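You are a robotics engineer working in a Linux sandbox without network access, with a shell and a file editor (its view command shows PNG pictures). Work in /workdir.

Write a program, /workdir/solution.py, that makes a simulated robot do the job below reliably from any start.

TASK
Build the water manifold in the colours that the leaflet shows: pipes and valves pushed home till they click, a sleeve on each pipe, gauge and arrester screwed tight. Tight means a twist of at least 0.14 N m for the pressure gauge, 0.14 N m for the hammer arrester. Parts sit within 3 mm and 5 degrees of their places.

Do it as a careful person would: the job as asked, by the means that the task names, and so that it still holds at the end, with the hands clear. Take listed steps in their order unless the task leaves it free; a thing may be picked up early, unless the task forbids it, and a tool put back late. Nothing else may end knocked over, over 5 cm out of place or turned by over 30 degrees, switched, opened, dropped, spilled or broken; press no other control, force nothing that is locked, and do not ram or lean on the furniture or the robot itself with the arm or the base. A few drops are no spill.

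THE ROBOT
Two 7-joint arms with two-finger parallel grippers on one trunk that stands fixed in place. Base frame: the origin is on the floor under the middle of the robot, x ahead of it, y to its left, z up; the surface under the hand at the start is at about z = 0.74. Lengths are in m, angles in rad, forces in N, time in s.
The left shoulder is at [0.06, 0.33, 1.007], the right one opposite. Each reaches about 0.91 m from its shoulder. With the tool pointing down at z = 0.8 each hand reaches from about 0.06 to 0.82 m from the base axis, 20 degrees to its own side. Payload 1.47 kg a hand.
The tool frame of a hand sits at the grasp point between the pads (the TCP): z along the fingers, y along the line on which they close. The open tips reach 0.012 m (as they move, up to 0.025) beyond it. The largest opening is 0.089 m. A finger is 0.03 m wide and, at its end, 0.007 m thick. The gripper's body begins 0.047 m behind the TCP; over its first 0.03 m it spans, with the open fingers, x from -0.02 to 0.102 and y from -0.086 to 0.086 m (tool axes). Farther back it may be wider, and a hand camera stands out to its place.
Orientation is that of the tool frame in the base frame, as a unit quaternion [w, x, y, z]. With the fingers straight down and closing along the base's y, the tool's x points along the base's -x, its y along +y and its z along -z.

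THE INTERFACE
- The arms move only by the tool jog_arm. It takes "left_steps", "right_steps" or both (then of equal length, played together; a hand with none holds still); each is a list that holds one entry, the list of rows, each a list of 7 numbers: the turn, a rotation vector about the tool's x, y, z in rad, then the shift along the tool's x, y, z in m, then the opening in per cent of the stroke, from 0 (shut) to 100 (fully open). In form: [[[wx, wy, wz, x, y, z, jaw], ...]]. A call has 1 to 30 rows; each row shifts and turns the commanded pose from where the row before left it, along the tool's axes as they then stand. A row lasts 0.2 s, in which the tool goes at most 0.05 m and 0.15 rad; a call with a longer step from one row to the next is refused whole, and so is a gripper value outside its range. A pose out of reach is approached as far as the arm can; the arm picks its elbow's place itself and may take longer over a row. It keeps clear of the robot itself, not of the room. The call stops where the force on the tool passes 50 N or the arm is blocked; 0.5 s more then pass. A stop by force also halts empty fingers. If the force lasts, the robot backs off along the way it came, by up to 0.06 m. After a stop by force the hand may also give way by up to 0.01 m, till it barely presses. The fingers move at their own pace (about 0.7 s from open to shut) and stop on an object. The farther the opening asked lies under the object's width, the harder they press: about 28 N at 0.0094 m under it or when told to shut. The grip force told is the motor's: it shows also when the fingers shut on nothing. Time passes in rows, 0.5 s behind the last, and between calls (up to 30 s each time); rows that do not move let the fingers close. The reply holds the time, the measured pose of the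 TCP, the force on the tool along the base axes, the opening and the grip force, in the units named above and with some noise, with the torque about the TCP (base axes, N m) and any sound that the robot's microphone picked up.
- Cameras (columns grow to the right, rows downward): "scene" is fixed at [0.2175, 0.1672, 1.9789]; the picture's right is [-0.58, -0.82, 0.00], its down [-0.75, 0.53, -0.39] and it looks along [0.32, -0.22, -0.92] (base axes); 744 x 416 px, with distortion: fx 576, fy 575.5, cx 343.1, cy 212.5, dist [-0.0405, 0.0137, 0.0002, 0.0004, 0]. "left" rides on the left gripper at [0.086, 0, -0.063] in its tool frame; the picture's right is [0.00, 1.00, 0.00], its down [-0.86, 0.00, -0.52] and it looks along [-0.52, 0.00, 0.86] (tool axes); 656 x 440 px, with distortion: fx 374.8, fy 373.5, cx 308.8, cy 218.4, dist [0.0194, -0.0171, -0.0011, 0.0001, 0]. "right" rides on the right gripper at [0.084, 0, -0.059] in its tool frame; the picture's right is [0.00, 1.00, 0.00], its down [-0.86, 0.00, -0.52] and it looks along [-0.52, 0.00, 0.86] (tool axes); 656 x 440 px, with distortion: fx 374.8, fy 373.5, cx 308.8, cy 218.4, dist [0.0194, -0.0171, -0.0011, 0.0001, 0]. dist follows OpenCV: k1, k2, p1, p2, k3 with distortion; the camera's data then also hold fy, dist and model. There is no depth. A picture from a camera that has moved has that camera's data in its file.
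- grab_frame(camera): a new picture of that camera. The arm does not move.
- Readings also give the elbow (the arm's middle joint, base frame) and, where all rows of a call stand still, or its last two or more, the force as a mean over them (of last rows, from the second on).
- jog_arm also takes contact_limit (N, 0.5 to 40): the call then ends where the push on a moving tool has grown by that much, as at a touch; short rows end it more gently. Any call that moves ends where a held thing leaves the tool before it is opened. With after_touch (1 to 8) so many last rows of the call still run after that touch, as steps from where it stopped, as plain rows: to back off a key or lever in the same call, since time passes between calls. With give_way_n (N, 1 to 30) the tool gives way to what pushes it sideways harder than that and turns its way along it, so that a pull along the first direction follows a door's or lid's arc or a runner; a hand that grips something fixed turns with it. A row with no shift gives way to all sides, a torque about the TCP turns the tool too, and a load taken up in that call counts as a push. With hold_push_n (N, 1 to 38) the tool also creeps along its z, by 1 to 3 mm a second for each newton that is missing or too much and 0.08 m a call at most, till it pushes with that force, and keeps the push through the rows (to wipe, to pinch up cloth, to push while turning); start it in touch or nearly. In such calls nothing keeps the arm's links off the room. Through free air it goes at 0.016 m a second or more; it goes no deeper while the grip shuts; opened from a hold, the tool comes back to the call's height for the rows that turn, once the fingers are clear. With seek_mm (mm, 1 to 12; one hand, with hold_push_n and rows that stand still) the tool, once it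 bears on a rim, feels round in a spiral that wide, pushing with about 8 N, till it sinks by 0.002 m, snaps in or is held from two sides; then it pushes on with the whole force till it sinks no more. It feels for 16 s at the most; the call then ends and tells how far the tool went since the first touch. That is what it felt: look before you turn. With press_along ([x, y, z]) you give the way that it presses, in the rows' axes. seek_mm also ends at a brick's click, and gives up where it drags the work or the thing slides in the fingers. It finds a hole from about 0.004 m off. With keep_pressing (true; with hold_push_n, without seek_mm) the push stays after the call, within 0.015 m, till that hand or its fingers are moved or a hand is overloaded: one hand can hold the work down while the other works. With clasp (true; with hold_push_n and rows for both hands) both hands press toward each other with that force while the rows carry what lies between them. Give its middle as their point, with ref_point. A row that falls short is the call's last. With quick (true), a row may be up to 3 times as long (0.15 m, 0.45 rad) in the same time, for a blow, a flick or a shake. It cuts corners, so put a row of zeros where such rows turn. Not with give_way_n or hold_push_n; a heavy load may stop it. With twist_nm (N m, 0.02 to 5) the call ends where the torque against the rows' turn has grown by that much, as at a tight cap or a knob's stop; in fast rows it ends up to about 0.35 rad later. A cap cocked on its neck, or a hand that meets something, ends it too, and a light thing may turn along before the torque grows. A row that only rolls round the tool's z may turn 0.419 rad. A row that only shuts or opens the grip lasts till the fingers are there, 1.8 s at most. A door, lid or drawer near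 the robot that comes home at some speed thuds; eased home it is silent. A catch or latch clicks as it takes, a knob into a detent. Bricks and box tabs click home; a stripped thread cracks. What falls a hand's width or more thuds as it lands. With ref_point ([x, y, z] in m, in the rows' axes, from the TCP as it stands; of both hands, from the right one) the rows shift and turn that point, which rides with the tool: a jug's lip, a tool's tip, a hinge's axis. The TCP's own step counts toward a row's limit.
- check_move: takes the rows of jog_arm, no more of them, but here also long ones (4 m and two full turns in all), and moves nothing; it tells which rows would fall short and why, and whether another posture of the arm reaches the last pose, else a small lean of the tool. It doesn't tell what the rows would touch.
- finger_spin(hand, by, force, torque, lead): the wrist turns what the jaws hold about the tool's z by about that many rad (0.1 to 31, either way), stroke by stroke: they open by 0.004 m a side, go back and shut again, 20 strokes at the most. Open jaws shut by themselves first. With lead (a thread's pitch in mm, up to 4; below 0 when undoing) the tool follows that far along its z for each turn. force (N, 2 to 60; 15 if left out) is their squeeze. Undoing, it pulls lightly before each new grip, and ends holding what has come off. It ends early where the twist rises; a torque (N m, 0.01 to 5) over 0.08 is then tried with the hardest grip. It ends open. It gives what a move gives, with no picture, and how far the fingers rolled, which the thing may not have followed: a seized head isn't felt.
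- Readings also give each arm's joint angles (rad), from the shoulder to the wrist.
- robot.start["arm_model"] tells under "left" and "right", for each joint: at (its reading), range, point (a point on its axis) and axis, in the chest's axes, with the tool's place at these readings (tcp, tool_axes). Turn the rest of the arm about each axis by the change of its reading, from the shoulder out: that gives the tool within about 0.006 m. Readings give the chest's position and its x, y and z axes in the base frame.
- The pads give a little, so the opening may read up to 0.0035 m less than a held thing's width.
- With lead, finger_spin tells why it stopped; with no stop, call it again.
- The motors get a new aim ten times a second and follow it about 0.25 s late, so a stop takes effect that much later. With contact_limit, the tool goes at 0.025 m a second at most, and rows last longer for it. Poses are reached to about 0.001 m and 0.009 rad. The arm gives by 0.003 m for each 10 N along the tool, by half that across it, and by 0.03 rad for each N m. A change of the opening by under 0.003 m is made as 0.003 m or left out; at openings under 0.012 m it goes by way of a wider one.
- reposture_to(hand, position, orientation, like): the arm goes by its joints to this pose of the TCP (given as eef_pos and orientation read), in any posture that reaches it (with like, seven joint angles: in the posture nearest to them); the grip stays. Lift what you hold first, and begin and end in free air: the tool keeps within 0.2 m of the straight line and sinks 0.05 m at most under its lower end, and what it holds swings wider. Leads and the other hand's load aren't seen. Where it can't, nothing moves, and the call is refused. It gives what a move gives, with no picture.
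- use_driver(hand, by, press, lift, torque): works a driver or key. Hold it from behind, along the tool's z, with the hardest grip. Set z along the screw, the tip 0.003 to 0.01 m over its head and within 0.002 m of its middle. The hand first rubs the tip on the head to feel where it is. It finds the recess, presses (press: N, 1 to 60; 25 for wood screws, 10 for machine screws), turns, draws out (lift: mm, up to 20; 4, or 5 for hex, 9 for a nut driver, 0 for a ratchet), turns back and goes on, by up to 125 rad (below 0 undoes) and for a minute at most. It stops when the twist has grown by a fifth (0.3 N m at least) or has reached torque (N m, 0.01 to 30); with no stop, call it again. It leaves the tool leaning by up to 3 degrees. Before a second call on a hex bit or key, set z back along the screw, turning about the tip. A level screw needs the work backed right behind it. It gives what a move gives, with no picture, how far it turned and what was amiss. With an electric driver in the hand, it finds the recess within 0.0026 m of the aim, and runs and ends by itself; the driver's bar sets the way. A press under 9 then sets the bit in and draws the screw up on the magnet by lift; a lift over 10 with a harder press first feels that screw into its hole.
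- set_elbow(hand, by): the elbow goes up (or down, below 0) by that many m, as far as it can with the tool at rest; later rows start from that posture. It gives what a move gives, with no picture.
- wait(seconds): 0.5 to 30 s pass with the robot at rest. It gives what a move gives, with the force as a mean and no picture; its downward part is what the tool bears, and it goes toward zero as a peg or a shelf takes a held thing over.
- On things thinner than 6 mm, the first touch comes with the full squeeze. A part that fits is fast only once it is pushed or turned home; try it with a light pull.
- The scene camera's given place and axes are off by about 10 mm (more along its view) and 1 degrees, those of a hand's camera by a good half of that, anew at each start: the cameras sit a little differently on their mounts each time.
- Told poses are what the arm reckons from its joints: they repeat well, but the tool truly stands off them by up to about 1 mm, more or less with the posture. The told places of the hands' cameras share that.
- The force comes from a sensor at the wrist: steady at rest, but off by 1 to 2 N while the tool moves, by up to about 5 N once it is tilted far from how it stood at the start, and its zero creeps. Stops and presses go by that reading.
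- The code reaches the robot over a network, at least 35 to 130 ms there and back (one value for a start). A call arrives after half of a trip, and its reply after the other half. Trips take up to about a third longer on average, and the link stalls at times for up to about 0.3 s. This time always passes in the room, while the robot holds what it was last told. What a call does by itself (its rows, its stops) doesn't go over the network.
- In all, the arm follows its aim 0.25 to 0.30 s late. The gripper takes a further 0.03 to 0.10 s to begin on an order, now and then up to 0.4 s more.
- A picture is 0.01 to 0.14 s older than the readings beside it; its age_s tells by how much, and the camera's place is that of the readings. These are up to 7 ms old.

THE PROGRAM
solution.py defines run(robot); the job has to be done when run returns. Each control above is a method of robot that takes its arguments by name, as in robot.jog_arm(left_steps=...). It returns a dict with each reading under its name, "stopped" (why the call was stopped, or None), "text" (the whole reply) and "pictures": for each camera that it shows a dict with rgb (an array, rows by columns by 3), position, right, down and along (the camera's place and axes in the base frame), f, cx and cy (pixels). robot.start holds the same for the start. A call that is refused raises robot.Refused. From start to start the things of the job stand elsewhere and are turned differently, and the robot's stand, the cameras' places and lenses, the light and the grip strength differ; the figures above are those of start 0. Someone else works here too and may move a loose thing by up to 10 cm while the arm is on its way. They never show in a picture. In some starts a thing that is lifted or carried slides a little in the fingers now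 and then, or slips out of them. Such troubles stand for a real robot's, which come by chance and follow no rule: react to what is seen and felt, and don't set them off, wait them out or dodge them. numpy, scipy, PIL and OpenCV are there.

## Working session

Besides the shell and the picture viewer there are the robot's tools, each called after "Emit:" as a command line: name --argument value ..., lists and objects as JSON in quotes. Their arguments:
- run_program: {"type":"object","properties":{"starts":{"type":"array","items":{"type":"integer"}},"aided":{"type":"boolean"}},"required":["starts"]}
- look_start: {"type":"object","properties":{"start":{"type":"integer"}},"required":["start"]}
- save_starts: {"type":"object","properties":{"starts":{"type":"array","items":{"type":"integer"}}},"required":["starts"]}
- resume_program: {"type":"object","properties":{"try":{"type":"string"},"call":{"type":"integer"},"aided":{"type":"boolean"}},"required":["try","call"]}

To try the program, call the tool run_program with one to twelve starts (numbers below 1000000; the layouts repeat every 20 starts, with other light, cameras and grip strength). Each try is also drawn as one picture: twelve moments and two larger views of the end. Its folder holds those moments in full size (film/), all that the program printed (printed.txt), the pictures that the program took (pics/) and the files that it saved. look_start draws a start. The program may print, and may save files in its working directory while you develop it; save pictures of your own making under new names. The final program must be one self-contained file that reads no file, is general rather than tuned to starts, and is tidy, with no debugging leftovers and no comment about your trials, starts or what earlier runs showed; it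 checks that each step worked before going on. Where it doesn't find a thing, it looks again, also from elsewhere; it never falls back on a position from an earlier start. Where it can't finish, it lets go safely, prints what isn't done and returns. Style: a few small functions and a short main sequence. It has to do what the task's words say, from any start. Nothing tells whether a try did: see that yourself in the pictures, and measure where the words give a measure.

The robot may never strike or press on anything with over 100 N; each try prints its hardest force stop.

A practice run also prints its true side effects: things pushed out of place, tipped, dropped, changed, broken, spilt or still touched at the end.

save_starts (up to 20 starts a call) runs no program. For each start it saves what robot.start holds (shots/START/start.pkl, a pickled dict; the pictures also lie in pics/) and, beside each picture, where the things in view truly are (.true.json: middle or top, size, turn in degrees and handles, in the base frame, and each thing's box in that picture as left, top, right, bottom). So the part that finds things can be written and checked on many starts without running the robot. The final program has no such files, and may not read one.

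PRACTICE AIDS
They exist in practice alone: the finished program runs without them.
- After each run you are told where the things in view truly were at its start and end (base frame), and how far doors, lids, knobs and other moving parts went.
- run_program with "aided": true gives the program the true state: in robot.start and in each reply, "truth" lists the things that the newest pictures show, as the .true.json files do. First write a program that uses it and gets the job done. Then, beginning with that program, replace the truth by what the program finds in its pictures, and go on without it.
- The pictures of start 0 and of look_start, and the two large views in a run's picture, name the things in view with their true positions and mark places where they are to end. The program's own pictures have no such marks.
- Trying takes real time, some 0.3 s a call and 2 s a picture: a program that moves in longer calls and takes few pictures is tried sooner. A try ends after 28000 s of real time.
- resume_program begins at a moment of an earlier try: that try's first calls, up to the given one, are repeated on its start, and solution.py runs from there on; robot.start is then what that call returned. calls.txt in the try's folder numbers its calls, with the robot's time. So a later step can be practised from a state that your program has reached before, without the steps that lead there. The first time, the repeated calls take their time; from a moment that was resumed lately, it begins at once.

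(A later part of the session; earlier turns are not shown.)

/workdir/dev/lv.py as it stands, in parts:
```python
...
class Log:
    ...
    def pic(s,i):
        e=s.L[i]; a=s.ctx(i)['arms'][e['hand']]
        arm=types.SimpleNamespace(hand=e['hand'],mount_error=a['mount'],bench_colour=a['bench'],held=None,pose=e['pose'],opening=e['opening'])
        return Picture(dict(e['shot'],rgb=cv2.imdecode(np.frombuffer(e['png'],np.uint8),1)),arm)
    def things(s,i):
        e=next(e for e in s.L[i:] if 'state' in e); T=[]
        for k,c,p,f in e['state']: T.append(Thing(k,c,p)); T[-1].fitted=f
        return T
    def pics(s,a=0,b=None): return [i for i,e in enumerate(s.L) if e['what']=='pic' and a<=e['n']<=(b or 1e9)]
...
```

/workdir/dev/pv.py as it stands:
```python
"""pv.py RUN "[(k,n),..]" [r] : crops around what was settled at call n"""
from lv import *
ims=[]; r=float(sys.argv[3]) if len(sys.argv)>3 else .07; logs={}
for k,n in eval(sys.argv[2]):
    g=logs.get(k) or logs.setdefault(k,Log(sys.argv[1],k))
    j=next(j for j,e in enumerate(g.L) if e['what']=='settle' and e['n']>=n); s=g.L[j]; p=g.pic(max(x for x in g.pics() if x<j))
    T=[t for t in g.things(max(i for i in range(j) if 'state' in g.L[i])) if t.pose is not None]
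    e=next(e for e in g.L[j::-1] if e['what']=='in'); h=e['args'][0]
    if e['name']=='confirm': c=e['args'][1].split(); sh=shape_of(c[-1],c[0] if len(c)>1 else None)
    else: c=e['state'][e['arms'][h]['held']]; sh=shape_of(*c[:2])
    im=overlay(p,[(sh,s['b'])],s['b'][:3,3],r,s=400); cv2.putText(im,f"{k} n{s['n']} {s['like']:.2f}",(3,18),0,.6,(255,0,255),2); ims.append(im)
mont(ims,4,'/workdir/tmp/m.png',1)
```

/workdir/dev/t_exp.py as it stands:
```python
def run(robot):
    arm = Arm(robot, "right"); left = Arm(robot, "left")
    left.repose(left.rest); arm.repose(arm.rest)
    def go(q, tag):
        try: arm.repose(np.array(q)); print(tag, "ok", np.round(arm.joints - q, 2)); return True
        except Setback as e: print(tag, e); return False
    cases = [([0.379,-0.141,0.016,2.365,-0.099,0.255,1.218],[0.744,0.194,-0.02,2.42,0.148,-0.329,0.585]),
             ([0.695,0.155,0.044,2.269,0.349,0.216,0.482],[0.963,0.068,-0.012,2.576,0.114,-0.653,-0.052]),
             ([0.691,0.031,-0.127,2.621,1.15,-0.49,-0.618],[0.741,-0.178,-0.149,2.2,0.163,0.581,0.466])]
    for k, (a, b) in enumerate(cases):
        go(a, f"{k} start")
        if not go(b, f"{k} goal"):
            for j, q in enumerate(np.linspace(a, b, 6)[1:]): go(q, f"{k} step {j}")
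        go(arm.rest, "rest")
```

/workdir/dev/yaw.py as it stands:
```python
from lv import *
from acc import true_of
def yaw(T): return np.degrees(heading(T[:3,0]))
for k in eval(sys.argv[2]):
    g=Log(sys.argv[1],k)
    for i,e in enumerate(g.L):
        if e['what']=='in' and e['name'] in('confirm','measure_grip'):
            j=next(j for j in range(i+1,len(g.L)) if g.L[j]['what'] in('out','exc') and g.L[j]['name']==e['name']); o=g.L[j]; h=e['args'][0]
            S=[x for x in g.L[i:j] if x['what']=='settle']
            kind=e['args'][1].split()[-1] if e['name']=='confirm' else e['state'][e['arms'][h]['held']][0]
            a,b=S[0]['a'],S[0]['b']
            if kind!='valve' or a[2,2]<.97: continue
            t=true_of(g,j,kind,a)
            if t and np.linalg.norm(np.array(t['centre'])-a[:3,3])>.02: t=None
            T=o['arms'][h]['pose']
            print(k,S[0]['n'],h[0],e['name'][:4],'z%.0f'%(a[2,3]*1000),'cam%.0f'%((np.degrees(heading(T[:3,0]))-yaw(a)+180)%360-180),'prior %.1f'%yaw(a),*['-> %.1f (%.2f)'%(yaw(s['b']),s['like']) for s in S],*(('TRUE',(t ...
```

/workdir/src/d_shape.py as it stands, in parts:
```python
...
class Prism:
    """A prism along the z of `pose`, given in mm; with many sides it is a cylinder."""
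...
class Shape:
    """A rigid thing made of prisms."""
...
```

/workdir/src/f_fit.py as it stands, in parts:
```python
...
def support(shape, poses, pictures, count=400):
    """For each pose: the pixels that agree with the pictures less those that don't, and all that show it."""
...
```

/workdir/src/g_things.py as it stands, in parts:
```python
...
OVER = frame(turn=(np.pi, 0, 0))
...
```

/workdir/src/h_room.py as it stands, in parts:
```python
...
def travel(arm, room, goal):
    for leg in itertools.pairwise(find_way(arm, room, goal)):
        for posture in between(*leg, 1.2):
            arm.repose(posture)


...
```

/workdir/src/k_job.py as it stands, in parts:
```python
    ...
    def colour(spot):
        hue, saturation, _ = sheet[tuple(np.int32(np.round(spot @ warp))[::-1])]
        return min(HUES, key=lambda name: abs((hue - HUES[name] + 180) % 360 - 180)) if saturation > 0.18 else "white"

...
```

```bash
cd /workdir/dev
cat > x.py <<'E'
from lv import *
from acc import true_of
for k in (1,2,3,9):
    g=Log(14,k); P=[g.pic(i) for i in g.pics()[:12]]
    i=next(i for i,e in enumerate(g.L) if e['what']=='in' and e['name']=='work_on'); T=g.things(i); o=[]
    for t in T:
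        if t.kind=='valve':
            sh=Shape([Prism(t.colour,6,34,35.3),Prism('any',13.5,-35,35)],grain=.002)
            a,b=support(sh,np.array([t.pose,t.pose@OVER]),P); c=support(t.shape,np.array([t.pose,t.pose@OVER]),P)[0]
            o.append(f'{t.colour[0]} {a[0]:.0f}/{b[0]:.0f} {a[1]:.0f}/{b[1]:.0f} [{c[0]-c[1]:.0f}]')
    print(k,' | '.join(o))
    o=[]
    for i,e in enumerate(g.L):
        if e['what']=='in' and e['name']=='insert':
            j=next(j for j in range(i+1,len(g.L)) if g.L[j]['what'] in('out','exc') and g.L[j]['name']=='insert'); h=e['args'][0]['arm']
            C=[c for c in g.L[i:j] if c['what']=='call']; kind=e['state'][e['arms'][h]['held']][0]
            F=C[-1]['rep'][h+'_wrist_force']
            o.append(kind[0]+'S'*any('seek_mm' in c['args'] for c in C)+'X'*(g.L[j]['what']=='exc')+'(%.0f,%.0f)'%(np.hypot(*F[:2]),F[2]))
    print('   ',*o)
    o=[]
    for i,e in enumerate(g.L):
        if e['what']=='in' and e['name']=='press_home':
            j=next(j for j in range(i+1,len(g.L)) if g.L[j]['what'] in('out','exc') and g.L[j]['name']=='press_home'); h=e['args'][0]
            F=np.array([c['rep'][h+'_wrist_force'] for c in g.L[i:j] if c['what']=='call']); o.append('%.0f/%.0f'%(F[:,2].max(),np.hypot(F[:,0],F[:,1]).max()))
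    print('   press',*o)
E
python3 x.py; python3 lv.py 14 9 160 182 | cut -c1-190
```

```text
1 r 42/43 -23/23 [177] | r 0/0 -270/270 [1786] | r -4/4 -33/33 [-105] | b 54/54 -52/52 [738] | b -6/10 -134/134 [680] | b 804/804 0/0 [4774]
160 491s l rep   [668.3 373.5 960.5] y-125 l-8 F [ 1. -0. -0.] o16.0 
161 493s l rep   [660.5 116.7 920.7] y-150 l-10 F [ 0. -0. -0.] o16.0 
162 495s l jog 1r [0. 0. 0.]  [660.8 115.7 919.6] y-150 l-10 F [ 1. -0. -0.] o16.0 
163   PIC 307
163     settle 0.51 [-1.  -0.6 -0.3]
163     settle 0.68 [-5.2 -2.9 -4. ]
163     settle 0.65 [-0.4  0.2  0. ]
164 497s l rep   [682.8 122.3 967. ] y-150 l-11 F [ 0. -0. -0.] o16.0 
165 498s l rep   [694.3 135.3 930.4] y-150 l-13 F [ 1. -0.  0.] o16.0 
166 499s l jog 4r [ 4.3 -0.3 17.5] {'contact_limit': 4} [692.1 136.1 912.1] y-150 l-14 F [ 1. -0. -0.] o16.0 
167 502s l jog 11r [ 3.  -0.  11.6] {'contact_limit': 3} [693.4 135.1 900.7] y-150 l-15 F [-0. -2.  0.] o16.0 stopped in row 11 (left hand): the force on the tool changed by as much as was a
168 503s l jog 3r [ 3.  -0.  11.3] {'contact_limit': 4} [693.7 135.2 895.4] y-150 l-15 F [-0. -2. -3.] o16.0 stopped in row 3 (left hand): the force on the tool changed by as much as was ask
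169 504s l jog 1r [0. 0. 0.]  [694.4 135.6 897.4] y-150 l-15 F [ 0. -1. -0.] o25.5 
170 506s l jog 5r [-13.6   1.6 -60.4]  [693.8 135.7 958.1] y-150 l-11 F [ 1. -1. -0.] o25.5 
171 507s l jog 1r [0. 0. 0.]  [693.8 135.8 958.9] y-150 l-11 F [ 0. -1. -0.] o88.7 
172 508s l jog 1r [0. 0. 0.]  [693.8 135.8 958.8] y-150 l-11 F [ 1. -0.  0.] o88.7 
173   PIC 328
173     settle 0.77 [-0.5 -0.6  0. ]
173    confirm 0.00057453423523042
174 510s l rep   [682.6 129.  934. ] y-165 l-0 F [ 0. -0. -0.] o88.7 
175 512s l jog 1r [0. 0. 0.]  [682.8 129.  935. ] y-165 l-0 F [ 0. -0. -0.] o0.0 
176 513s l jog 3r [-0. -0. 13.] {'contact_limit': 4} [682.9 129.  922.2] y-165 l-0 F [ 1. -0.  0.] o0.0 
177 515s l jog 11r [-0. -0. 12.] {'contact_limit': 3} [683.6 128.7 916.9] y-165 l-0 F [ 0. -0.  0.] o0.0 stopped in row 8 (left hand): the force on the tool changed by as much as was asked; 
178 516s l jog 3r [0.  0.1 5. ]  [683.9 128.5 916.7] y-165 l0 F [ 0. -0.  6.] o0.0 
179 518s l jog 3r [-0.   0.1  5. ]  [684.5 128.4 916.5] y-165 l0 F [-1.  0. 12.] o0.0 
180 519s l jog 3r [-0.1 -0.   5. ]  [683.9 128.6 915.4] y-165 l0 F [-6.  2. 18.] o0.0 heard: snap
181 520s l jog 4r [0. 0. 0.]  [683.8 128.5 915.4] y-165 l0 F [-6.  2. 18.] o0.0 
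182 522s l jog 4r [ -0.5  -0.5 -33.1]  [682.4 129.1 935.4] y-165 l0 F [ 0. -0.  0.] o0.0 
182    finish None
182 ===== ['red pipe']
182 -- red pipe left final cost 0.2 w 16.0 op 32.0 grip [ 0.  0. 36.] [-0.  0. -1.]Traceback (most recent call last):
  File "/workdir/dev/x.py", line 17, in <module>
    F=C[-1]['rep'][h+'_wrist_force']
      ~~~~~~~~~~~~^^^^^^^^^^^^^^^^^^
KeyError: 'right_wrist_force'
```

```bash
cd /workdir; wc -l src/*.py; cat src/a_base.py src/b_arm.py
```

```text
   85 src/a_base.py
  159 src/b_arm.py
  137 src/c_picture.py
   99 src/d_shape.py
  103 src/e_models.py
  113 src/f_fit.py
  133 src/g_things.py
  137 src/h_room.py
  143 src/i_plan.py
  184 src/j_skills.py
  271 src/k_job.py
 1564 total
"""Builds the water manifold shown on the leaflet.

The hand cameras are calibrated on the bench, and every thing is found by fitting its shape to
their pictures. Each part is then looked at again, taken, stood upright in a free spot where that
is needed, fitted and checked.
"""
import itertools
from collections import namedtuple
from functools import cache, cached_property, partial

import cv2
import numpy as np
from scipy.optimize import least_squares
from scipy.sparse.csgraph import dijkstra
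from scipy.spatial.transform import Rotation

TABLE = 0.74
STROKE = 0.089
UP = np.array([0.0, 0.0, 1.0])
RAD = np.pi / 180

# Ranges of hue, saturation and brightness, in pictures that are balanced to a grey bench.
PALETTE = {
    "red": (-25, 15, 0.28, 2, 0.15, 3), "orange": (14, 32, 0.35, 2, 0.2, 3), "copper": (12, 30, 0.22, 2, 0.15, 3),
    "brass": (34, 62, 0.33, 2, 0.12, 3), "yellow": (46, 70, 0.35, 2, 0.2, 3), "green": (95, 175, 0.18, 2, 0.1, 3),
    "blue": (205, 250, 0.32, 2, 0.15, 3), "white": (185, 260, 0.06, 0.3, 0.5, 3),
    "grey": (185, 260, 0.07, 0.35, 0.15, 3), "black": (-90, 450, -1, 0.45, -1, 0.5), "wood": (20, 52, 0.09, 0.45, 0.4, 3),
    "shade": (-90, 450, -1, 2, -1, 0.9)}
MATERIALS = [*PALETTE, "any"]


class Setback(Exception):
    """A step did not work out and has to be tried anew."""


# ---------------------------------------------------------------- geometry

def unit(v):
    v = np.asarray(v, float)
    return v / np.maximum(np.linalg.norm(v, axis=-1, keepdims=True), 1e-12)


def frame(place=(0, 0, 0), turn=(0, 0, 0)):
    """Poses as 4 x 4 matrices, from their places and rotation vectors."""
    place, turn = np.broadcast_arrays(np.asarray(place, float), np.asarray(turn, float))
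    pose = np.tile(np.eye(4), (*place.shape[:-1], 1, 1))
    pose[..., :3, :3] = Rotation.from_rotvec(turn.reshape(-1, 3).copy()).as_matrix().reshape(*turn.shape, 3)
    pose[..., :3, 3] = place
    return pose


def along(axis, amounts):
    return np.multiply.outer(amounts, np.eye(3)[axis])


def turn_of(matrix):
    return Rotation.from_matrix(matrix[..., :3, :3]).as_rotvec()


def carry(pose, points):
    """Points (N x 3) given in one or many poses, in the frame that holds those poses."""
    return points @ np.swapaxes(pose[..., :3, :3], -1, -2) + pose[..., None, :3, 3]


def raised(pose, height):
    return frame(along(2, height)) @ pose


def gap(a, b):
    return float(np.linalg.norm(a[:3, 3] - b[:3, 3]))


def heading(v):
    return np.arctan2(v[..., 1], v[..., 0])


def leaning(yaw, lean, place=(0, 0, 0)):
    """The tool pointing down, its camera toward yaw, then swung up toward yaw by lean."""
    return frame(place, along(2, yaw)) @ frame(turn=along(1, -lean)) @ frame(turn=(np.pi, 0, 0))


def finger_reach(opening):
    """How far the finger tips stand beyond the TCP: they swing on links."""
    return np.sqrt(0.055 ** 2 - (opening / 2 - 0.009) ** 2) - 0.0304


# ---------------------------------------------------------------- arms

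class Chain:
    """The kinematics of one arm, for many postures at once."""
    EASY = np.array([0, 0, 0, 1.7, 0, 1.0, 0])
    PULL = np.array([0.0, 0.02, 0.3, 0.02, 0.08, 0.02, 0.05])

    def __init__(self, start, hand):
        model = start["arm_model"][hand]
        chest = frame(start["chest position"], turn_of(np.transpose(start["chest axes"])))
        self.at, self.range = np.array(model["at"]), np.array(model["range"])
        self.points = carry(chest, np.array(model["point"]))
        self.axes = unit(np.array(model["axis"]) @ chest[:3, :3].T)
        self.tool = chest @ frame(model["tcp"], turn_of(np.transpose(model["tool_axes"])))
        self.cross = [np.cross(np.eye(3), axis) for axis in self.axes]
        self.sense = np.sign(self.axes[0, 2])

    def forward(self, joints):
        """The tool's poses, and a point on and the direction of every joint's axis."""
        link = np.tile(np.eye(4), (len(joints), 1, 1))
        points, axes = [], []
        for j, cross in enumerate(self.cross):
            points.append(link[:, :3, :3] @ self.points[j] + link[:, :3, 3])
            axes.append(link[:, :3, :3] @ self.axes[j])
            angle = (joints[:, j] - self.at[j])[:, None, None]
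            link[:, :3, :3] = link[:, :3, :3] @ (np.eye(3) + np.sin(angle) * cross
                                                 + (1 - np.cos(angle)) * cross @ cross)
            link[:, :3, 3] = points[-1] - link[:, :3, :3] @ self.points[j]
        return link @ self.tool, np.stack(points, 1), np.stack(axes, 1)

    def follow(self, poses, joints, rounds=20, ease=0):
        """The postures near `joints` that reach the poses, and which of them do."""
        for k in range(rounds):
            tool, points, axes = self.forward(joints)
            miss = np.hstack([poses[:, :3, 3] - tool[:, :3, 3],
                              0.25 * turn_of(poses[:, :3, :3] @ tool[:, :3, :3].transpose(0, 2, 1))])
            rates = np.concatenate([np.cross(axes, tool[:, None, :3, 3] - points), 0.25 * axes], 2)
            jacobian = rates.transpose(0, 2, 1)
            inverse = rates @ np.linalg.inv(jacobian @ rates + (2e-3 if k < rounds - 10 else 1e-4) * np.eye(6))
            drift = (k < ease) * 2 * self.PULL * (self.EASY - joints)
            step = drift + (inverse @ (miss[..., None] - jacobian @ drift[..., None]))[..., 0]
            step /= np.maximum(1, np.abs(step).max(1, keepdims=True) / 0.4)
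            joints = np.clip(joints + step, self.range[:, 0] + 0.12, self.range[:, 1] - 0.12)
        return joints, np.linalg.norm(miss, axis=1) < 4e-4

    def solve(self, poses):
        """An elbow-up posture for each pose and its strain, which is infinite out of reach."""
        away = poses[:, :3, 3] - 0.2 * poses[:, :3, 2] - self.points[0]
        bearing = np.arctan2(away[:, 1], away[:, 0])
        roll = bearing - np.arctan2(-poses[:, 0, 1], poses[:, 1, 1]) - np.pi
        guess = np.tile(self.EASY, (len(poses), 1))
        guess[:, 0] = self.sense * bearing
        guess[:, 6] = self.sense * ((roll + np.pi) % (2 * np.pi) - np.pi)
        joints, reached = self.follow(poses, guess, rounds=40, ease=25)
        return joints, np.where(reached, self.strain(joints), np.inf)

    def lift(self, tools, heights, slant):
        """The tool's poses so much higher, with the wrist leaning in toward the shoulder by `slant` rad for each m."""
        tools = raised(tools, heights)
        across = np.cross(unit((tools[:, :3, 3] - self.points[0]) * (1, 1, 0)), UP)
        return nudged(tools, np.hstack([0 * across, across * slant * np.reshape(heights, (-1, 1))]))

    def strain(self, joints):
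        room = np.minimum(joints - self.range[:, 0], self.range[:, 1] - joints)
        return (((joints - self.EASY) ** 2 * self.PULL).sum(1) + 6 * (np.maximum(0, 0.6 - room) ** 2).sum(1)
                + 3 * np.maximum(0, 0.9 - joints[:, 3]) ** 2 + 3 * np.maximum(0, 0.4 - np.abs(joints[:, 5])) ** 2)


class Arm:
    """One arm with its hand and camera. It keeps the pose that was last commanded."""

    def __init__(self, robot, hand):
        self.robot, self.hand = robot, hand
        self.side = 1 if hand == "left" else -1
        self.chain = Chain(robot.start, hand)
        self.rest = self.chain.solve(leaning(0, 0.3, (0.33, 0.48 * self.side, 1.1))[None])[0][0]
        self.mount_error, self.bench_colour = np.zeros(6), None
        self.held, self.grip, self.told = None, None, ""
        self.read(robot.start)
        self.aim, self.jaw = self.pose, self.opening

    def read(self, reply):
        w, x, y, z = reply[self.hand + "_orientation"]
        self.pose = frame(reply[self.hand + "_eef_pos"], Rotation.from_quat([x, y, z, w]).as_rotvec())
        self.joints = np.array(reply[self.hand + "_joint angles"])
        self.force = np.array(reply[self.hand + "_wrist_force"])
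        self.opening = reply[self.hand + "_opening"]
        self.stopped = bool(reply["stopped"]) or "out of reach" in reply["text"]
        self.told += reply["text"]

    def call(self, control, **arguments):
        """Works a control of the robot and notices when a held part is gone."""
        try:
            self.read(getattr(self.robot, control)(**arguments))
        except self.robot.Refused as refusal:
            raise Setback(f"the robot refused: {refusal}")
        if self.stopped:
            self.aim = self.pose
        if self.held and self.opening < 0.006:
            self.held.pose, self.held, self.aim = None, None, self.pose
            raise Setback("it slipped out of the fingers")

    def jog(self, steps, **options):
        jaw = float(np.clip(100 * self.jaw / STROKE, 0, 100))
        self.call("jog_arm", **{self.hand + "_steps": [[[*map(float, step), jaw] for step in steps]]}, **options)

    def move(self, goal, step=0.025, pause=0, **options):
        """Goes straight to the goal; tells whether it got there without a stop."""
        turn = turn_of(np.linalg.inv(self.aim) @ goal)
        count = int(max(1, np.ceil(gap(self.aim, goal) / step), np.ceil(np.linalg.norm(turn) / 0.1)))
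        shift = self.aim[:3, :3].T @ (goal[:3, 3] - self.aim[:3, 3]) / count
        steps = [[*turn / count, *shift @ frame(turn=turn * k / count)[:3, :3]] for k in range(count)]
        steps += [np.zeros(6)] * pause
        for k in range(0, len(steps), 30):
            self.jog(steps[k:k + 30], **options)
            if self.stopped:
                return False
        self.aim = goal
        return True

    def feel_down(self, goal, slowly=0.012):
        """Goes down to the goal, the last of the way slowly; tells whether it met nothing."""
        if self.aim[2, 3] > goal[2, 3] + slowly and not self.move(raised(goal, slowly), 0.005, contact_limit=4):
            return False
        return not slowly or self.move(goal, 0.0012, contact_limit=3)

    def repose(self, joints):
        """Goes to a posture by a straight line in joint space."""
        goal = self.chain.forward(joints[None])[0][0]
        x, y, z, w = Rotation.from_matrix(goal[:3, :3]).as_quat().tolist()
        self.call("reposture_to", hand=self.hand, position=goal[:3, 3].tolist(), orientation=[w, x, y, z],
                  like=joints.tolist())
        if self.stopped:
            raise Setback("the arm was stopped on its way")
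        self.aim = goal

    def seek_hole(self):
        self.jog(np.zeros((3, 6)), hold_push_n=8, press_along=(-self.pose[2, :3]).tolist(), seek_mm=4)
        self.aim = self.pose

    def bear_down(self, force):
        """Presses harder and harder, yielding sideways, till something snaps or the force is reached."""
        for _ in range(20):
            if "snap" in self.told or self.force[2] > force:
                break
            deeper = np.clip(0.0003 * (force + 5 - self.force[2]), 0.001, 0.005)
            if not self.move(frame((*0.0002 * self.force[:2], -deeper)) @ self.aim, 0.003, pause=1):
                break
        self.move(self.aim, pause=3)

    def set_jaw(self, opening):
        if opening != self.jaw:
            self.jaw = opening
            self.move(self.aim)

    def look(self):
        self.move(self.aim)
        return Picture(self.robot.grab_frame(camera=self.hand)["pictures"][self.hand], self)
```

```bash
cd /workdir; cat src/c_picture.py src/d_shape.py src/e_models.py
```

```text
# ---------------------------------------------------------------- pictures

class Picture:
    """A hand camera's picture without distortion, and where it was taken from."""

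    def __init__(self, shot, arm):
        self.arm, self.tool, self.opening, self.known = arm, arm.pose, arm.opening, []
        self.lens = np.array([[shot["f"], 0, shot["cx"]], [0, shot["fy"], shot["cy"]], [0, 0, 1]])
        self.rgb = cv2.undistort(shot["rgb"], self.lens, np.array(shot["dist"], float))
        self.told = frame(shot["position"], turn_of(np.transpose([shot["right"], shot["down"], shot["along"]])))

    @property
    def camera(self):
        return self.told @ frame(self.arm.mount_error[:3], self.arm.mount_error[3:])

    def project(self, points):
        """The pixels of points in the base frame, and their depths."""
        camera = self.camera
        local = (points - camera[:3, 3]) @ (camera[:3, :3] @ self.lens.T)
        depth = np.maximum(local[..., 2], 1e-3)
        return local[..., :2] / depth[..., None], depth

    def rays(self, pixels):
        return unit(np.column_stack([pixels, np.ones(len(pixels))]) @ np.linalg.inv(self.lens).T)

    def on_plane(self, pixels, height):
        camera = self.camera
        rays = self.rays(pixels) @ camera[:3, :3].T
        return camera[:3, 3] + rays * ((height - camera[2, 3]) / np.minimum(rays[:, 2:], -0.05))

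    @cached_property
    def evidence(self):
        """For each material, how much each pixel speaks for (up to 100) or against it."""
        colours = np.float32(cv2.GaussianBlur(np.float32(self.rgb), (0, 0), 0.6) / self.arm.bench_colour)
        hue, saturation, brightness = cv2.split(cv2.cvtColor(colours, cv2.COLOR_RGB2HSV))
        values = np.array([(hue + 45) % 360 - 45, saturation, brightness])
        maps = np.zeros((len(MATERIALS), *hue.shape), np.int8)
        for layer, ranges in zip(maps, np.reshape([*PALETTE.values()], (-1, 3, 2, 1, 1))):
            inside = np.minimum(values - ranges[:, 0], ranges[:, 1] - values) * [[[30]], [[3000]], [[1200]]]
            layer[:] = np.clip(inside.min(0), -100, 100)
        blue, grey = maps[MATERIALS.index("blue")], maps[MATERIALS.index("grey")]
        blue[(blue < 0) & (grey > 0)] = 0
        return maps

    @cached_property
    def slopes(self):
        """For each pixel, how the colour changes there: a complex number of size up to 1, at twice the angle."""
        logs = cv2.GaussianBlur(np.log(np.float32(self.rgb) + 15), (0, 0), 1.1)
        change = cv2.Sobel(logs, -1, 1, 0) + 1j * cv2.Sobel(logs, -1, 0, 1)
        strength = (np.abs(change) ** 2).sum(2)
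        return (change ** 2).sum(2) / (strength + 0.02 + 5 * np.median(strength))

    @cached_property
    def depth(self):
        """How far the view is free of the fingers and of the things that were accounted for."""
        depth = np.full(self.rgb.shape[:2], -1, np.float32)
        depth[3:-3, 3:-3] = 9
        for prism in finger_shape(self.opening).prisms:
            self.draw(prism, self.tool, depth)
        return depth

    def draw(self, prism, pose, depth):
        """Enters a prism in the depth map; gives the pixels that it covers, with a margin."""
        pixels, depths = self.project(carry(pose, np.vstack([prism.low, prism.high])))
        mask = np.zeros(depth.shape, np.uint8)
        if depths.min() > 0.005:
            hull = cv2.convexHull(np.int32(np.round(pixels)))
            v, u = np.nonzero(cv2.fillConvexPoly(mask, hull, 1))
            rays, eye = self.rays(np.column_stack([u, v])), np.linalg.inv(pose) @ self.camera
            depth[v, u] = np.minimum(depth[v, u], prism.entry(eye[:3, 3], rays @ eye[:3, :3].T) * rays[:, 2])
            cv2.polylines(mask, [hull], True, 1, 7)
        return np.nonzero(mask)

    def account_for(self, thing):
        """Lets a known thing hide what is behind it and claim the pixels that look like it."""
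        if thing.pose is not None and thing not in self.known:
            self.known.append(thing)
            claimed = np.zeros(self.depth.shape, bool)
            for prism in thing.shape.prisms:
                inside = self.draw(prism, thing.pose, self.depth)
                kin = [MATERIALS.index(name) for name in (prism.material, *["white"] * (prism.material == "blue"))]
                claimed[inside] |= self.evidence[(kin, *np.array(inside)[..., None])].max(1) > -50
            self.evidence[:, claimed] = np.minimum(self.evidence[:, claimed], 0)

    def index(self, pixels):
        height, width = self.rgb.shape[:2]
        return (np.int32(np.clip(pixels[..., 1] + 0.5, 0, height - 1)),
                np.int32(np.clip(pixels[..., 0] + 0.5, 0, width - 1)))


def matched_rays(pictures):
    """Marks that show in two pictures: the two told camera poses and the two rays of each."""
    finder, marks, pairs = cv2.SIFT_create(contrastThreshold=0.008, enable_precise_upscale=True), [], []
    for picture in pictures:
        grey = cv2.cvtColor(picture.rgb, cv2.COLOR_RGB2GRAY)
        lit = cv2.erode(np.uint8(cv2.blur(grey, (7, 7)) > 0.4 * np.median(grey)), np.ones((9, 9)))
        spots, looks = finder.detectAndCompute(grey, lit)
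        pixels = np.array([spot.pt for spot in spots])
        marks.append((picture, picture.rays(pixels), picture.on_plane(pixels, TABLE), looks))
    for (one, rays_a, spots_a, looks_a), (two, rays_b, spots_b, looks_b) in itertools.combinations(marks, 2):
        near = np.uint8(np.linalg.norm(spots_a[:, None] - spots_b, axis=2) < 0.05)
        for match in cv2.BFMatcher().knnMatch(looks_a, looks_b, k=2, mask=near):
            if len(match) == 2 and match[0].distance < 0.7 * match[1].distance:
                pairs.append((one.told, two.told, rays_a[match[0].queryIdx], rays_b[match[0].trainIdx]))
    return [np.array(column) for column in zip(*pairs)]


def calibrate(arm, pictures):
    """Finds how the camera sits on its mount: rays to one mark must meet, and the finger tips be in their place."""
    arm.bench_colour = np.median(np.vstack([picture.rgb[:280:4, ::4] for picture in pictures]), axis=(0, 1))
    poses_a, poses_b, rays_a, rays_b = matched_rays(pictures)

    def misses(error, bench_weight=1):
        first, second = (poses @ frame(error[:3], error[3:]) for poses in (poses_a, poses_b))
        a, b = (first[:, :3, :3] @ rays_a[..., None])[..., 0], (second[:, :3, :3] @ rays_b[..., None])[..., 0]
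        base, normal = second[:, :3, 3] - first[:, :3, 3], np.cross(a, b)
        sine = np.linalg.norm(normal, axis=1)
        height = first[:, 2, 3] + a[:, 2] * (np.cross(base, b) * normal).sum(1) / sine ** 2
        return 1000 * np.concatenate([(unit(normal) * base).sum(1), bench_weight * sine * (height - TABLE)])

    def pivoted(turn):
        return np.append(told - frame(turn=turn)[:3, :3] @ seen, turn)

    solve = partial(least_squares, loss="cauchy", x_scale=0.01)
    for scale, bench_weight in ((3, 0), (1, 0), (1, 1), (0.4, 1)):
        arm.mount_error = solve(misses, arm.mount_error, f_scale=scale, args=(bench_weight,)).x
    told, seen = np.median([sight_fingers(picture) for picture in pictures], axis=0)
    arm.mount_error = pivoted(solve(lambda turn: misses(pivoted(turn)), arm.mount_error[3:], f_scale=0.4).x)


def sight_fingers(picture):
    """The point between the finger tips in the camera's axes: as the robot tells it, and as the picture shows it."""
    tool = settle(tip_shape(picture.opening), picture.tool, [picture], np.diag([0.002, 0.002, 0.001, 0, 0, 0]))[0]
    del picture.depth
    return [(np.linalg.inv(camera) @ pose)[:3, 3] for camera, pose in ((picture.told, picture.tool), (picture.camera, tool))]


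# ---------------------------------------------------------------- shapes

class Prism:
    """A prism along the z of `pose`, given in mm; with many sides it is a cylinder."""

    def __init__(self, material, radius, low, high, sides=24, at=(0, 0, 0), turn=(0, 0, 0), weight=1.0, sharp=True):
        self.material, self.sides, self.weight, self.sharp = material, sides, weight, sharp
        self.pose = frame(np.array(at) / 1000, np.array(turn) * RAD)
        angles = 2 * np.pi * np.arange(sides) / sides
        flats = np.column_stack([np.cos(angles), np.sin(angles)])
        ring = (flats + np.roll(flats, 1, 0)) / (1 + np.cos(angles[1])) * radius
        self.low, self.high = (carry(self.pose, np.column_stack([ring, np.full(sides, z)]) / 1000) for z in (low, high))
        self.normals = np.vstack([np.column_stack([flats, 0 * angles]), -UP, UP]) @ self.pose[:3, :3].T
        self.offsets = (self.normals * np.vstack([self.low, self.low[0], self.high[0]])).sum(1)

    def entry(self, origins, ways):
        """How many `ways` from its origin each ray enters; infinite where it misses."""
        slope, depth = ways @ self.normals.T + 1e-12, self.offsets - origins @ self.normals.T
        enter = np.where(slope < 0, depth / slope, -np.inf).max(-1)
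        return np.where(enter < np.where(slope > 0, depth / slope, np.inf).min(-1), enter, np.inf)

    def skin(self, grain):
        """Rows of point, normal and area, spread over the faces."""
        rows = []
        for k in range(self.sides):
            across, upward = self.low[(k + 1) % self.sides] - self.low[k], self.high[k] - self.low[k]
            points = (self.low[k] + spread(across, grain)[:, None] + spread(upward, grain)).reshape(-1, 3)
            area = np.linalg.norm(np.cross(across, upward)) / len(points)
            rows += [[*point, *self.normals[k], area] for point in points]
        sizes = np.ptp(self.low @ self.pose[:3, :3], axis=0)[:2, None] * self.pose[:3, :2].T
        grid = (spread(sizes[0], grain)[:, None] + spread(sizes[1], grain) - sizes.sum(0) / 2).reshape(-1, 3)
        area = np.linalg.norm(np.cross(*sizes)) / len(grid)
        for ring, normal in ((self.low, self.normals[-2]), (self.high, self.normals[-1])):
            points = grid + ring.mean(0)
            rows += [[*point, *normal, area] for point in points if np.all(self.normals @ point < self.offsets + 1e-6)]
        return np.array(rows) * [1, 1, 1, 1, 1, 1, self.weight]

    def edges(self, grain):
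        """Rows of point, direction, the normals of the two faces that meet, and whether they meet sharply."""
        rows = []
        for k, side in enumerate(self.normals[:-2]):
            after = (k + 1) % self.sides
            for a, b, other, sharp in ((self.low[k], self.low[after], self.normals[-2], self.sharp),
                                       (self.high[k], self.high[after], self.normals[-1], self.sharp),
                                       (self.low[k], self.high[k], self.normals[k - 1], self.sides == 4)):
                rows += [[*point, *unit(b - a), *side, *other, sharp] for point in a + spread(b - a, grain)]
        return np.array(rows)


def spread(span, grain):
    count = int(np.ceil(np.linalg.norm(span) / grain))
    return (np.arange(count)[:, None] + 0.5) / count * span


class Shape:
    """A rigid thing made of prisms."""
    SIGHTS = unit([[np.cos(2.4 * k) * np.sqrt(1 - z * z), np.sin(2.4 * k) * np.sqrt(1 - z * z), z]
                   for k, z in enumerate(np.linspace(-0.995, 0.995, 200))])

    def __init__(self, prisms, grain=0.003):
        self.prisms, self.grain = prisms, grain
        self.corners = np.vstack([ring for prism in prisms for ring in (prism.low, prism.high)])

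    def hidden(self, points, ways):
        """Whether the shape itself stands between the points and an eye that lies `ways` from them."""
        start = points + 20 * ways
        return np.any([prism.entry(start, -ways) < 20 - 5e-5 for prism in self.prisms], axis=0)

    def gather(self, sample):
        rows = [(sample(prism, self.grain), MATERIALS.index(prism.material)) for prism in self.prisms]
        return np.vstack([r for r, _ in rows]), np.concatenate([np.full(len(r), m) for r, m in rows])

    @cached_property
    def skin(self):
        return self.gather(Prism.skin)

    @cached_property
    def edges(self):
        return self.gather(Prism.edges)

    @cached_property
    def shown(self):
        """For each line of sight, the areas (mm2) of those points of the skin that are not hidden."""
        rows = self.skin[0]
        shown = np.float32(self.SIGHTS @ rows[:, 3:6].T > 0) * rows[:, 6] * 1e6
        for areas, sight in zip(shown, self.SIGHTS):
            areas[areas > 0] *= ~self.hidden(rows[areas > 0, :3], sight)
        return shown

    def outline(self, eye):
        """The visible edges: their points, directions, and materials."""
        rows, materials = self.edges
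        ways = unit(eye - rows[:, :3])
        first, second = (ways * rows[:, 6:9]).sum(1) > 0, (ways * rows[:, 9:12]).sum(1) > 0
        keep = np.flatnonzero((first != second) | (first & (rows[:, 12] > 0)))
        keep = keep[~self.hidden(rows[keep, :3] + 2e-4 * ways[keep], ways[keep])]
        return rows[keep, :3], rows[keep, 3:6], materials[keep]


BARS, PORTS, THREAD = {"red": 45, "blue": -45}, (90, 30, -30), -105


def pipe_shape(colour):
    return Shape([Prism(colour, 8, -44, 44), Prism("any", 7.2, -45, -44), Prism("white", 7.2, 44, 45),
                  Prism("any", 5.2, -45.1, 45.1), Prism("any", 8.05, -23.5, -22.5)])


def sleeve_shape(colour):
    pale = colour == "white"
    return Shape([Prism(colour, 11.5, -10, 9.9, weight=0.25 if pale else 1), Prism(colour, 11.5, 9.9, 10),
                  Prism("shade" if pale else colour, 8.6, -10.1, 10.1, weight=0.6)], grain=0.002)


def valve_shape(colour):
    return Shape([Prism("brass", 13.5, -32, 32), Prism("any", 12.3, -35, 35), Prism(colour, 9, 34, 35.3, weight=3),
                  Prism("any", 8.5, -35.1, -34), Prism("brass", 3.5, 12, 21, 12, turn=(0, -90, 0)),
                  Prism(colour, 4.5, -18, 18, 12, at=(-24.5, 0, 0), weight=4)])


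def gauge_shape(_):
    return Shape([Prism("brass", 6.6, -34, -23), Prism("brass", 8.5, -23, -10), Prism("black", 25, -10, 10),
                  Prism("white", 23.5, 9, 10.3), Prism("grey", 24.8, -10.1, -9)])


def arrester_shape(_):
    body = [Prism("copper", *sizes, sharp=False) for sizes in ((10.5, -32, 52), (13, -23, 49))]
    return Shape([Prism("brass", 6.6, -52, -40), Prism("brass", 11.2, -41, -31), *body])


def port_shape(colour, at=(0, 0, 0)):
    return Shape([Prism("brass", 13, 50, 79, at=at), Prism(colour, 12.5, 79, 84, at=at), Prism("any", 9.5, 83, 84.1, at=at)],
                 grain=0.002)


def thread_shape(_, at=(0, 0, 0)):
    return Shape([Prism("brass", 11.2, 50, 72, at=at), Prism("any", 7.3, 71, 72.1, at=at)], grain=0.002)


def board_shape(_):
    prisms = [Prism("wood", (85, 170), 0, 12, 4), Prism("red", (10, 30), 11, 12.2, 4, at=(3, 30, 0)),
              Prism("blue", (10, 30), 11, 12.2, 4, at=(-73, 30, 0))]
    prisms += [Prism("grey", (75, 9), 12, 22, 4, at=(0, y, 0)) for y in (122, -68)]
    for colour, x in BARS.items():
        bar = dict(at=(x, 0, 39), turn=(-90, 0, 0))
        prisms += [Prism("brass", 16, -128, 138, **bar), Prism("brass", 18, -138, -128, **bar),
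                   Prism("brass", 20, 138, 157, **bar), Prism(colour, 14.5, 157, 168, **bar),
                   Prism(colour, 17.5, 114, 130, **bar), Prism(colour, 17.5, -76, -60, **bar)]
        prisms += thread_shape(None, (x, THREAD, 0)).prisms
        prisms += [prism for y in PORTS for prism in port_shape(colour, (x, y, 0)).prisms]
    return Shape(prisms, grain=0.008)


def rack_shape(_):
    return Shape([Prism("wood", (58, 108), 0, 30, 4)], grain=0.008)


def on_leaflet(right, up):
    """A point of the leaflet's face, in mm."""
    return up * np.sin(30 * RAD), -right, 2 + up * np.cos(30 * RAD)


def leaflet_shape(_):
    def patch(material, right, up, size, front):
        return Prism(material, size, front - 1, front, 4, at=on_leaflet(right, up), turn=(0, -60, 0))
    drawings = [patch("any", right, up, (22, 42), 0.1) for right in (-135, 0, 135) for up in (40, 128, 216)]
    return Shape([patch("white", 0, 150, (150, 211.5), 0), patch("any", 0, 150, (150, 211.5), -1), *drawings,
                  patch("any", 135, 45.2, (30.8, 61.5), 0.2), Prism("any", (90, 222), 0, 1, 4, at=(95, 0, 0))], grain=0.008)


def tip_shape(opening):
    tip, half = 1000 * finger_reach(opening), 500 * opening
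    return Shape([Prism("black", (15.2, thick / 2), tip - back, tip - front, 4, at=(0, side * (half + thick / 2), 0))
                  for side in (1, -1) for thick, front, back in ((2, 1, 30), (6.9, 2.1, 12))], grain=0.001)


def finger_shape(opening):
    tip, half = 1000 * finger_reach(opening), 500 * opening
    return Shape([Prism("black", (15.5, thick / 2), tip - back, tip - front, 4, at=(0, side * (half + thick / 2), 0))
                  for side in (1, -1) for thick, front, back in ((7.5, 0, 14), (14, 14, 40), (24, 40, 55), (45, 55, 75))],
                 grain=0.004)


# For each kind: its shape, the material that gives it away, and the ways it rests (tilt, roll about its axis).
KINDS = {
    "board": (board_shape, "blue", [(0, 0)]),
    "leaflet": (leaflet_shape, "white", [(0, 0)]),
    "rack": (rack_shape, "wood", [(0, 0)]),
    "port": (port_shape, None, [(0, 0)]),
    "thread": (thread_shape, "brass", [(0, 0)]),
    "pipe": (pipe_shape, None, [(0, 0), (90, 0)]),
    "gauge": (gauge_shape, "black", [(0, 0), (52, 0), (90, 0), (180, 0)]),
    "arrester": (arrester_shape, "copper", [(0, 0), (90, 0), (180, 0)]),
    "valve": (valve_shape, None, [(0, 0), (90, 20), (90, 160), (180, 0)]),
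    "sleeve": (sleeve_shape, None, [(0, 0), (90, 0)])}

# For each kind of part, the heights of its middle over the bench: where it meets its socket,
# how far it is lowered into it, and where it is home.
FITS = {"gauge": (0.106, 0.1003, 0.095), "arrester": (0.124, 0.1185, 0.1134), "pipe": (0.129, 0.1095, 0.106),
        "sleeve": (0.161, 0.101, 0.095), "valve": (0.186, 0.1665, 0.163)}
SCREWED = ("gauge", "arrester")
```

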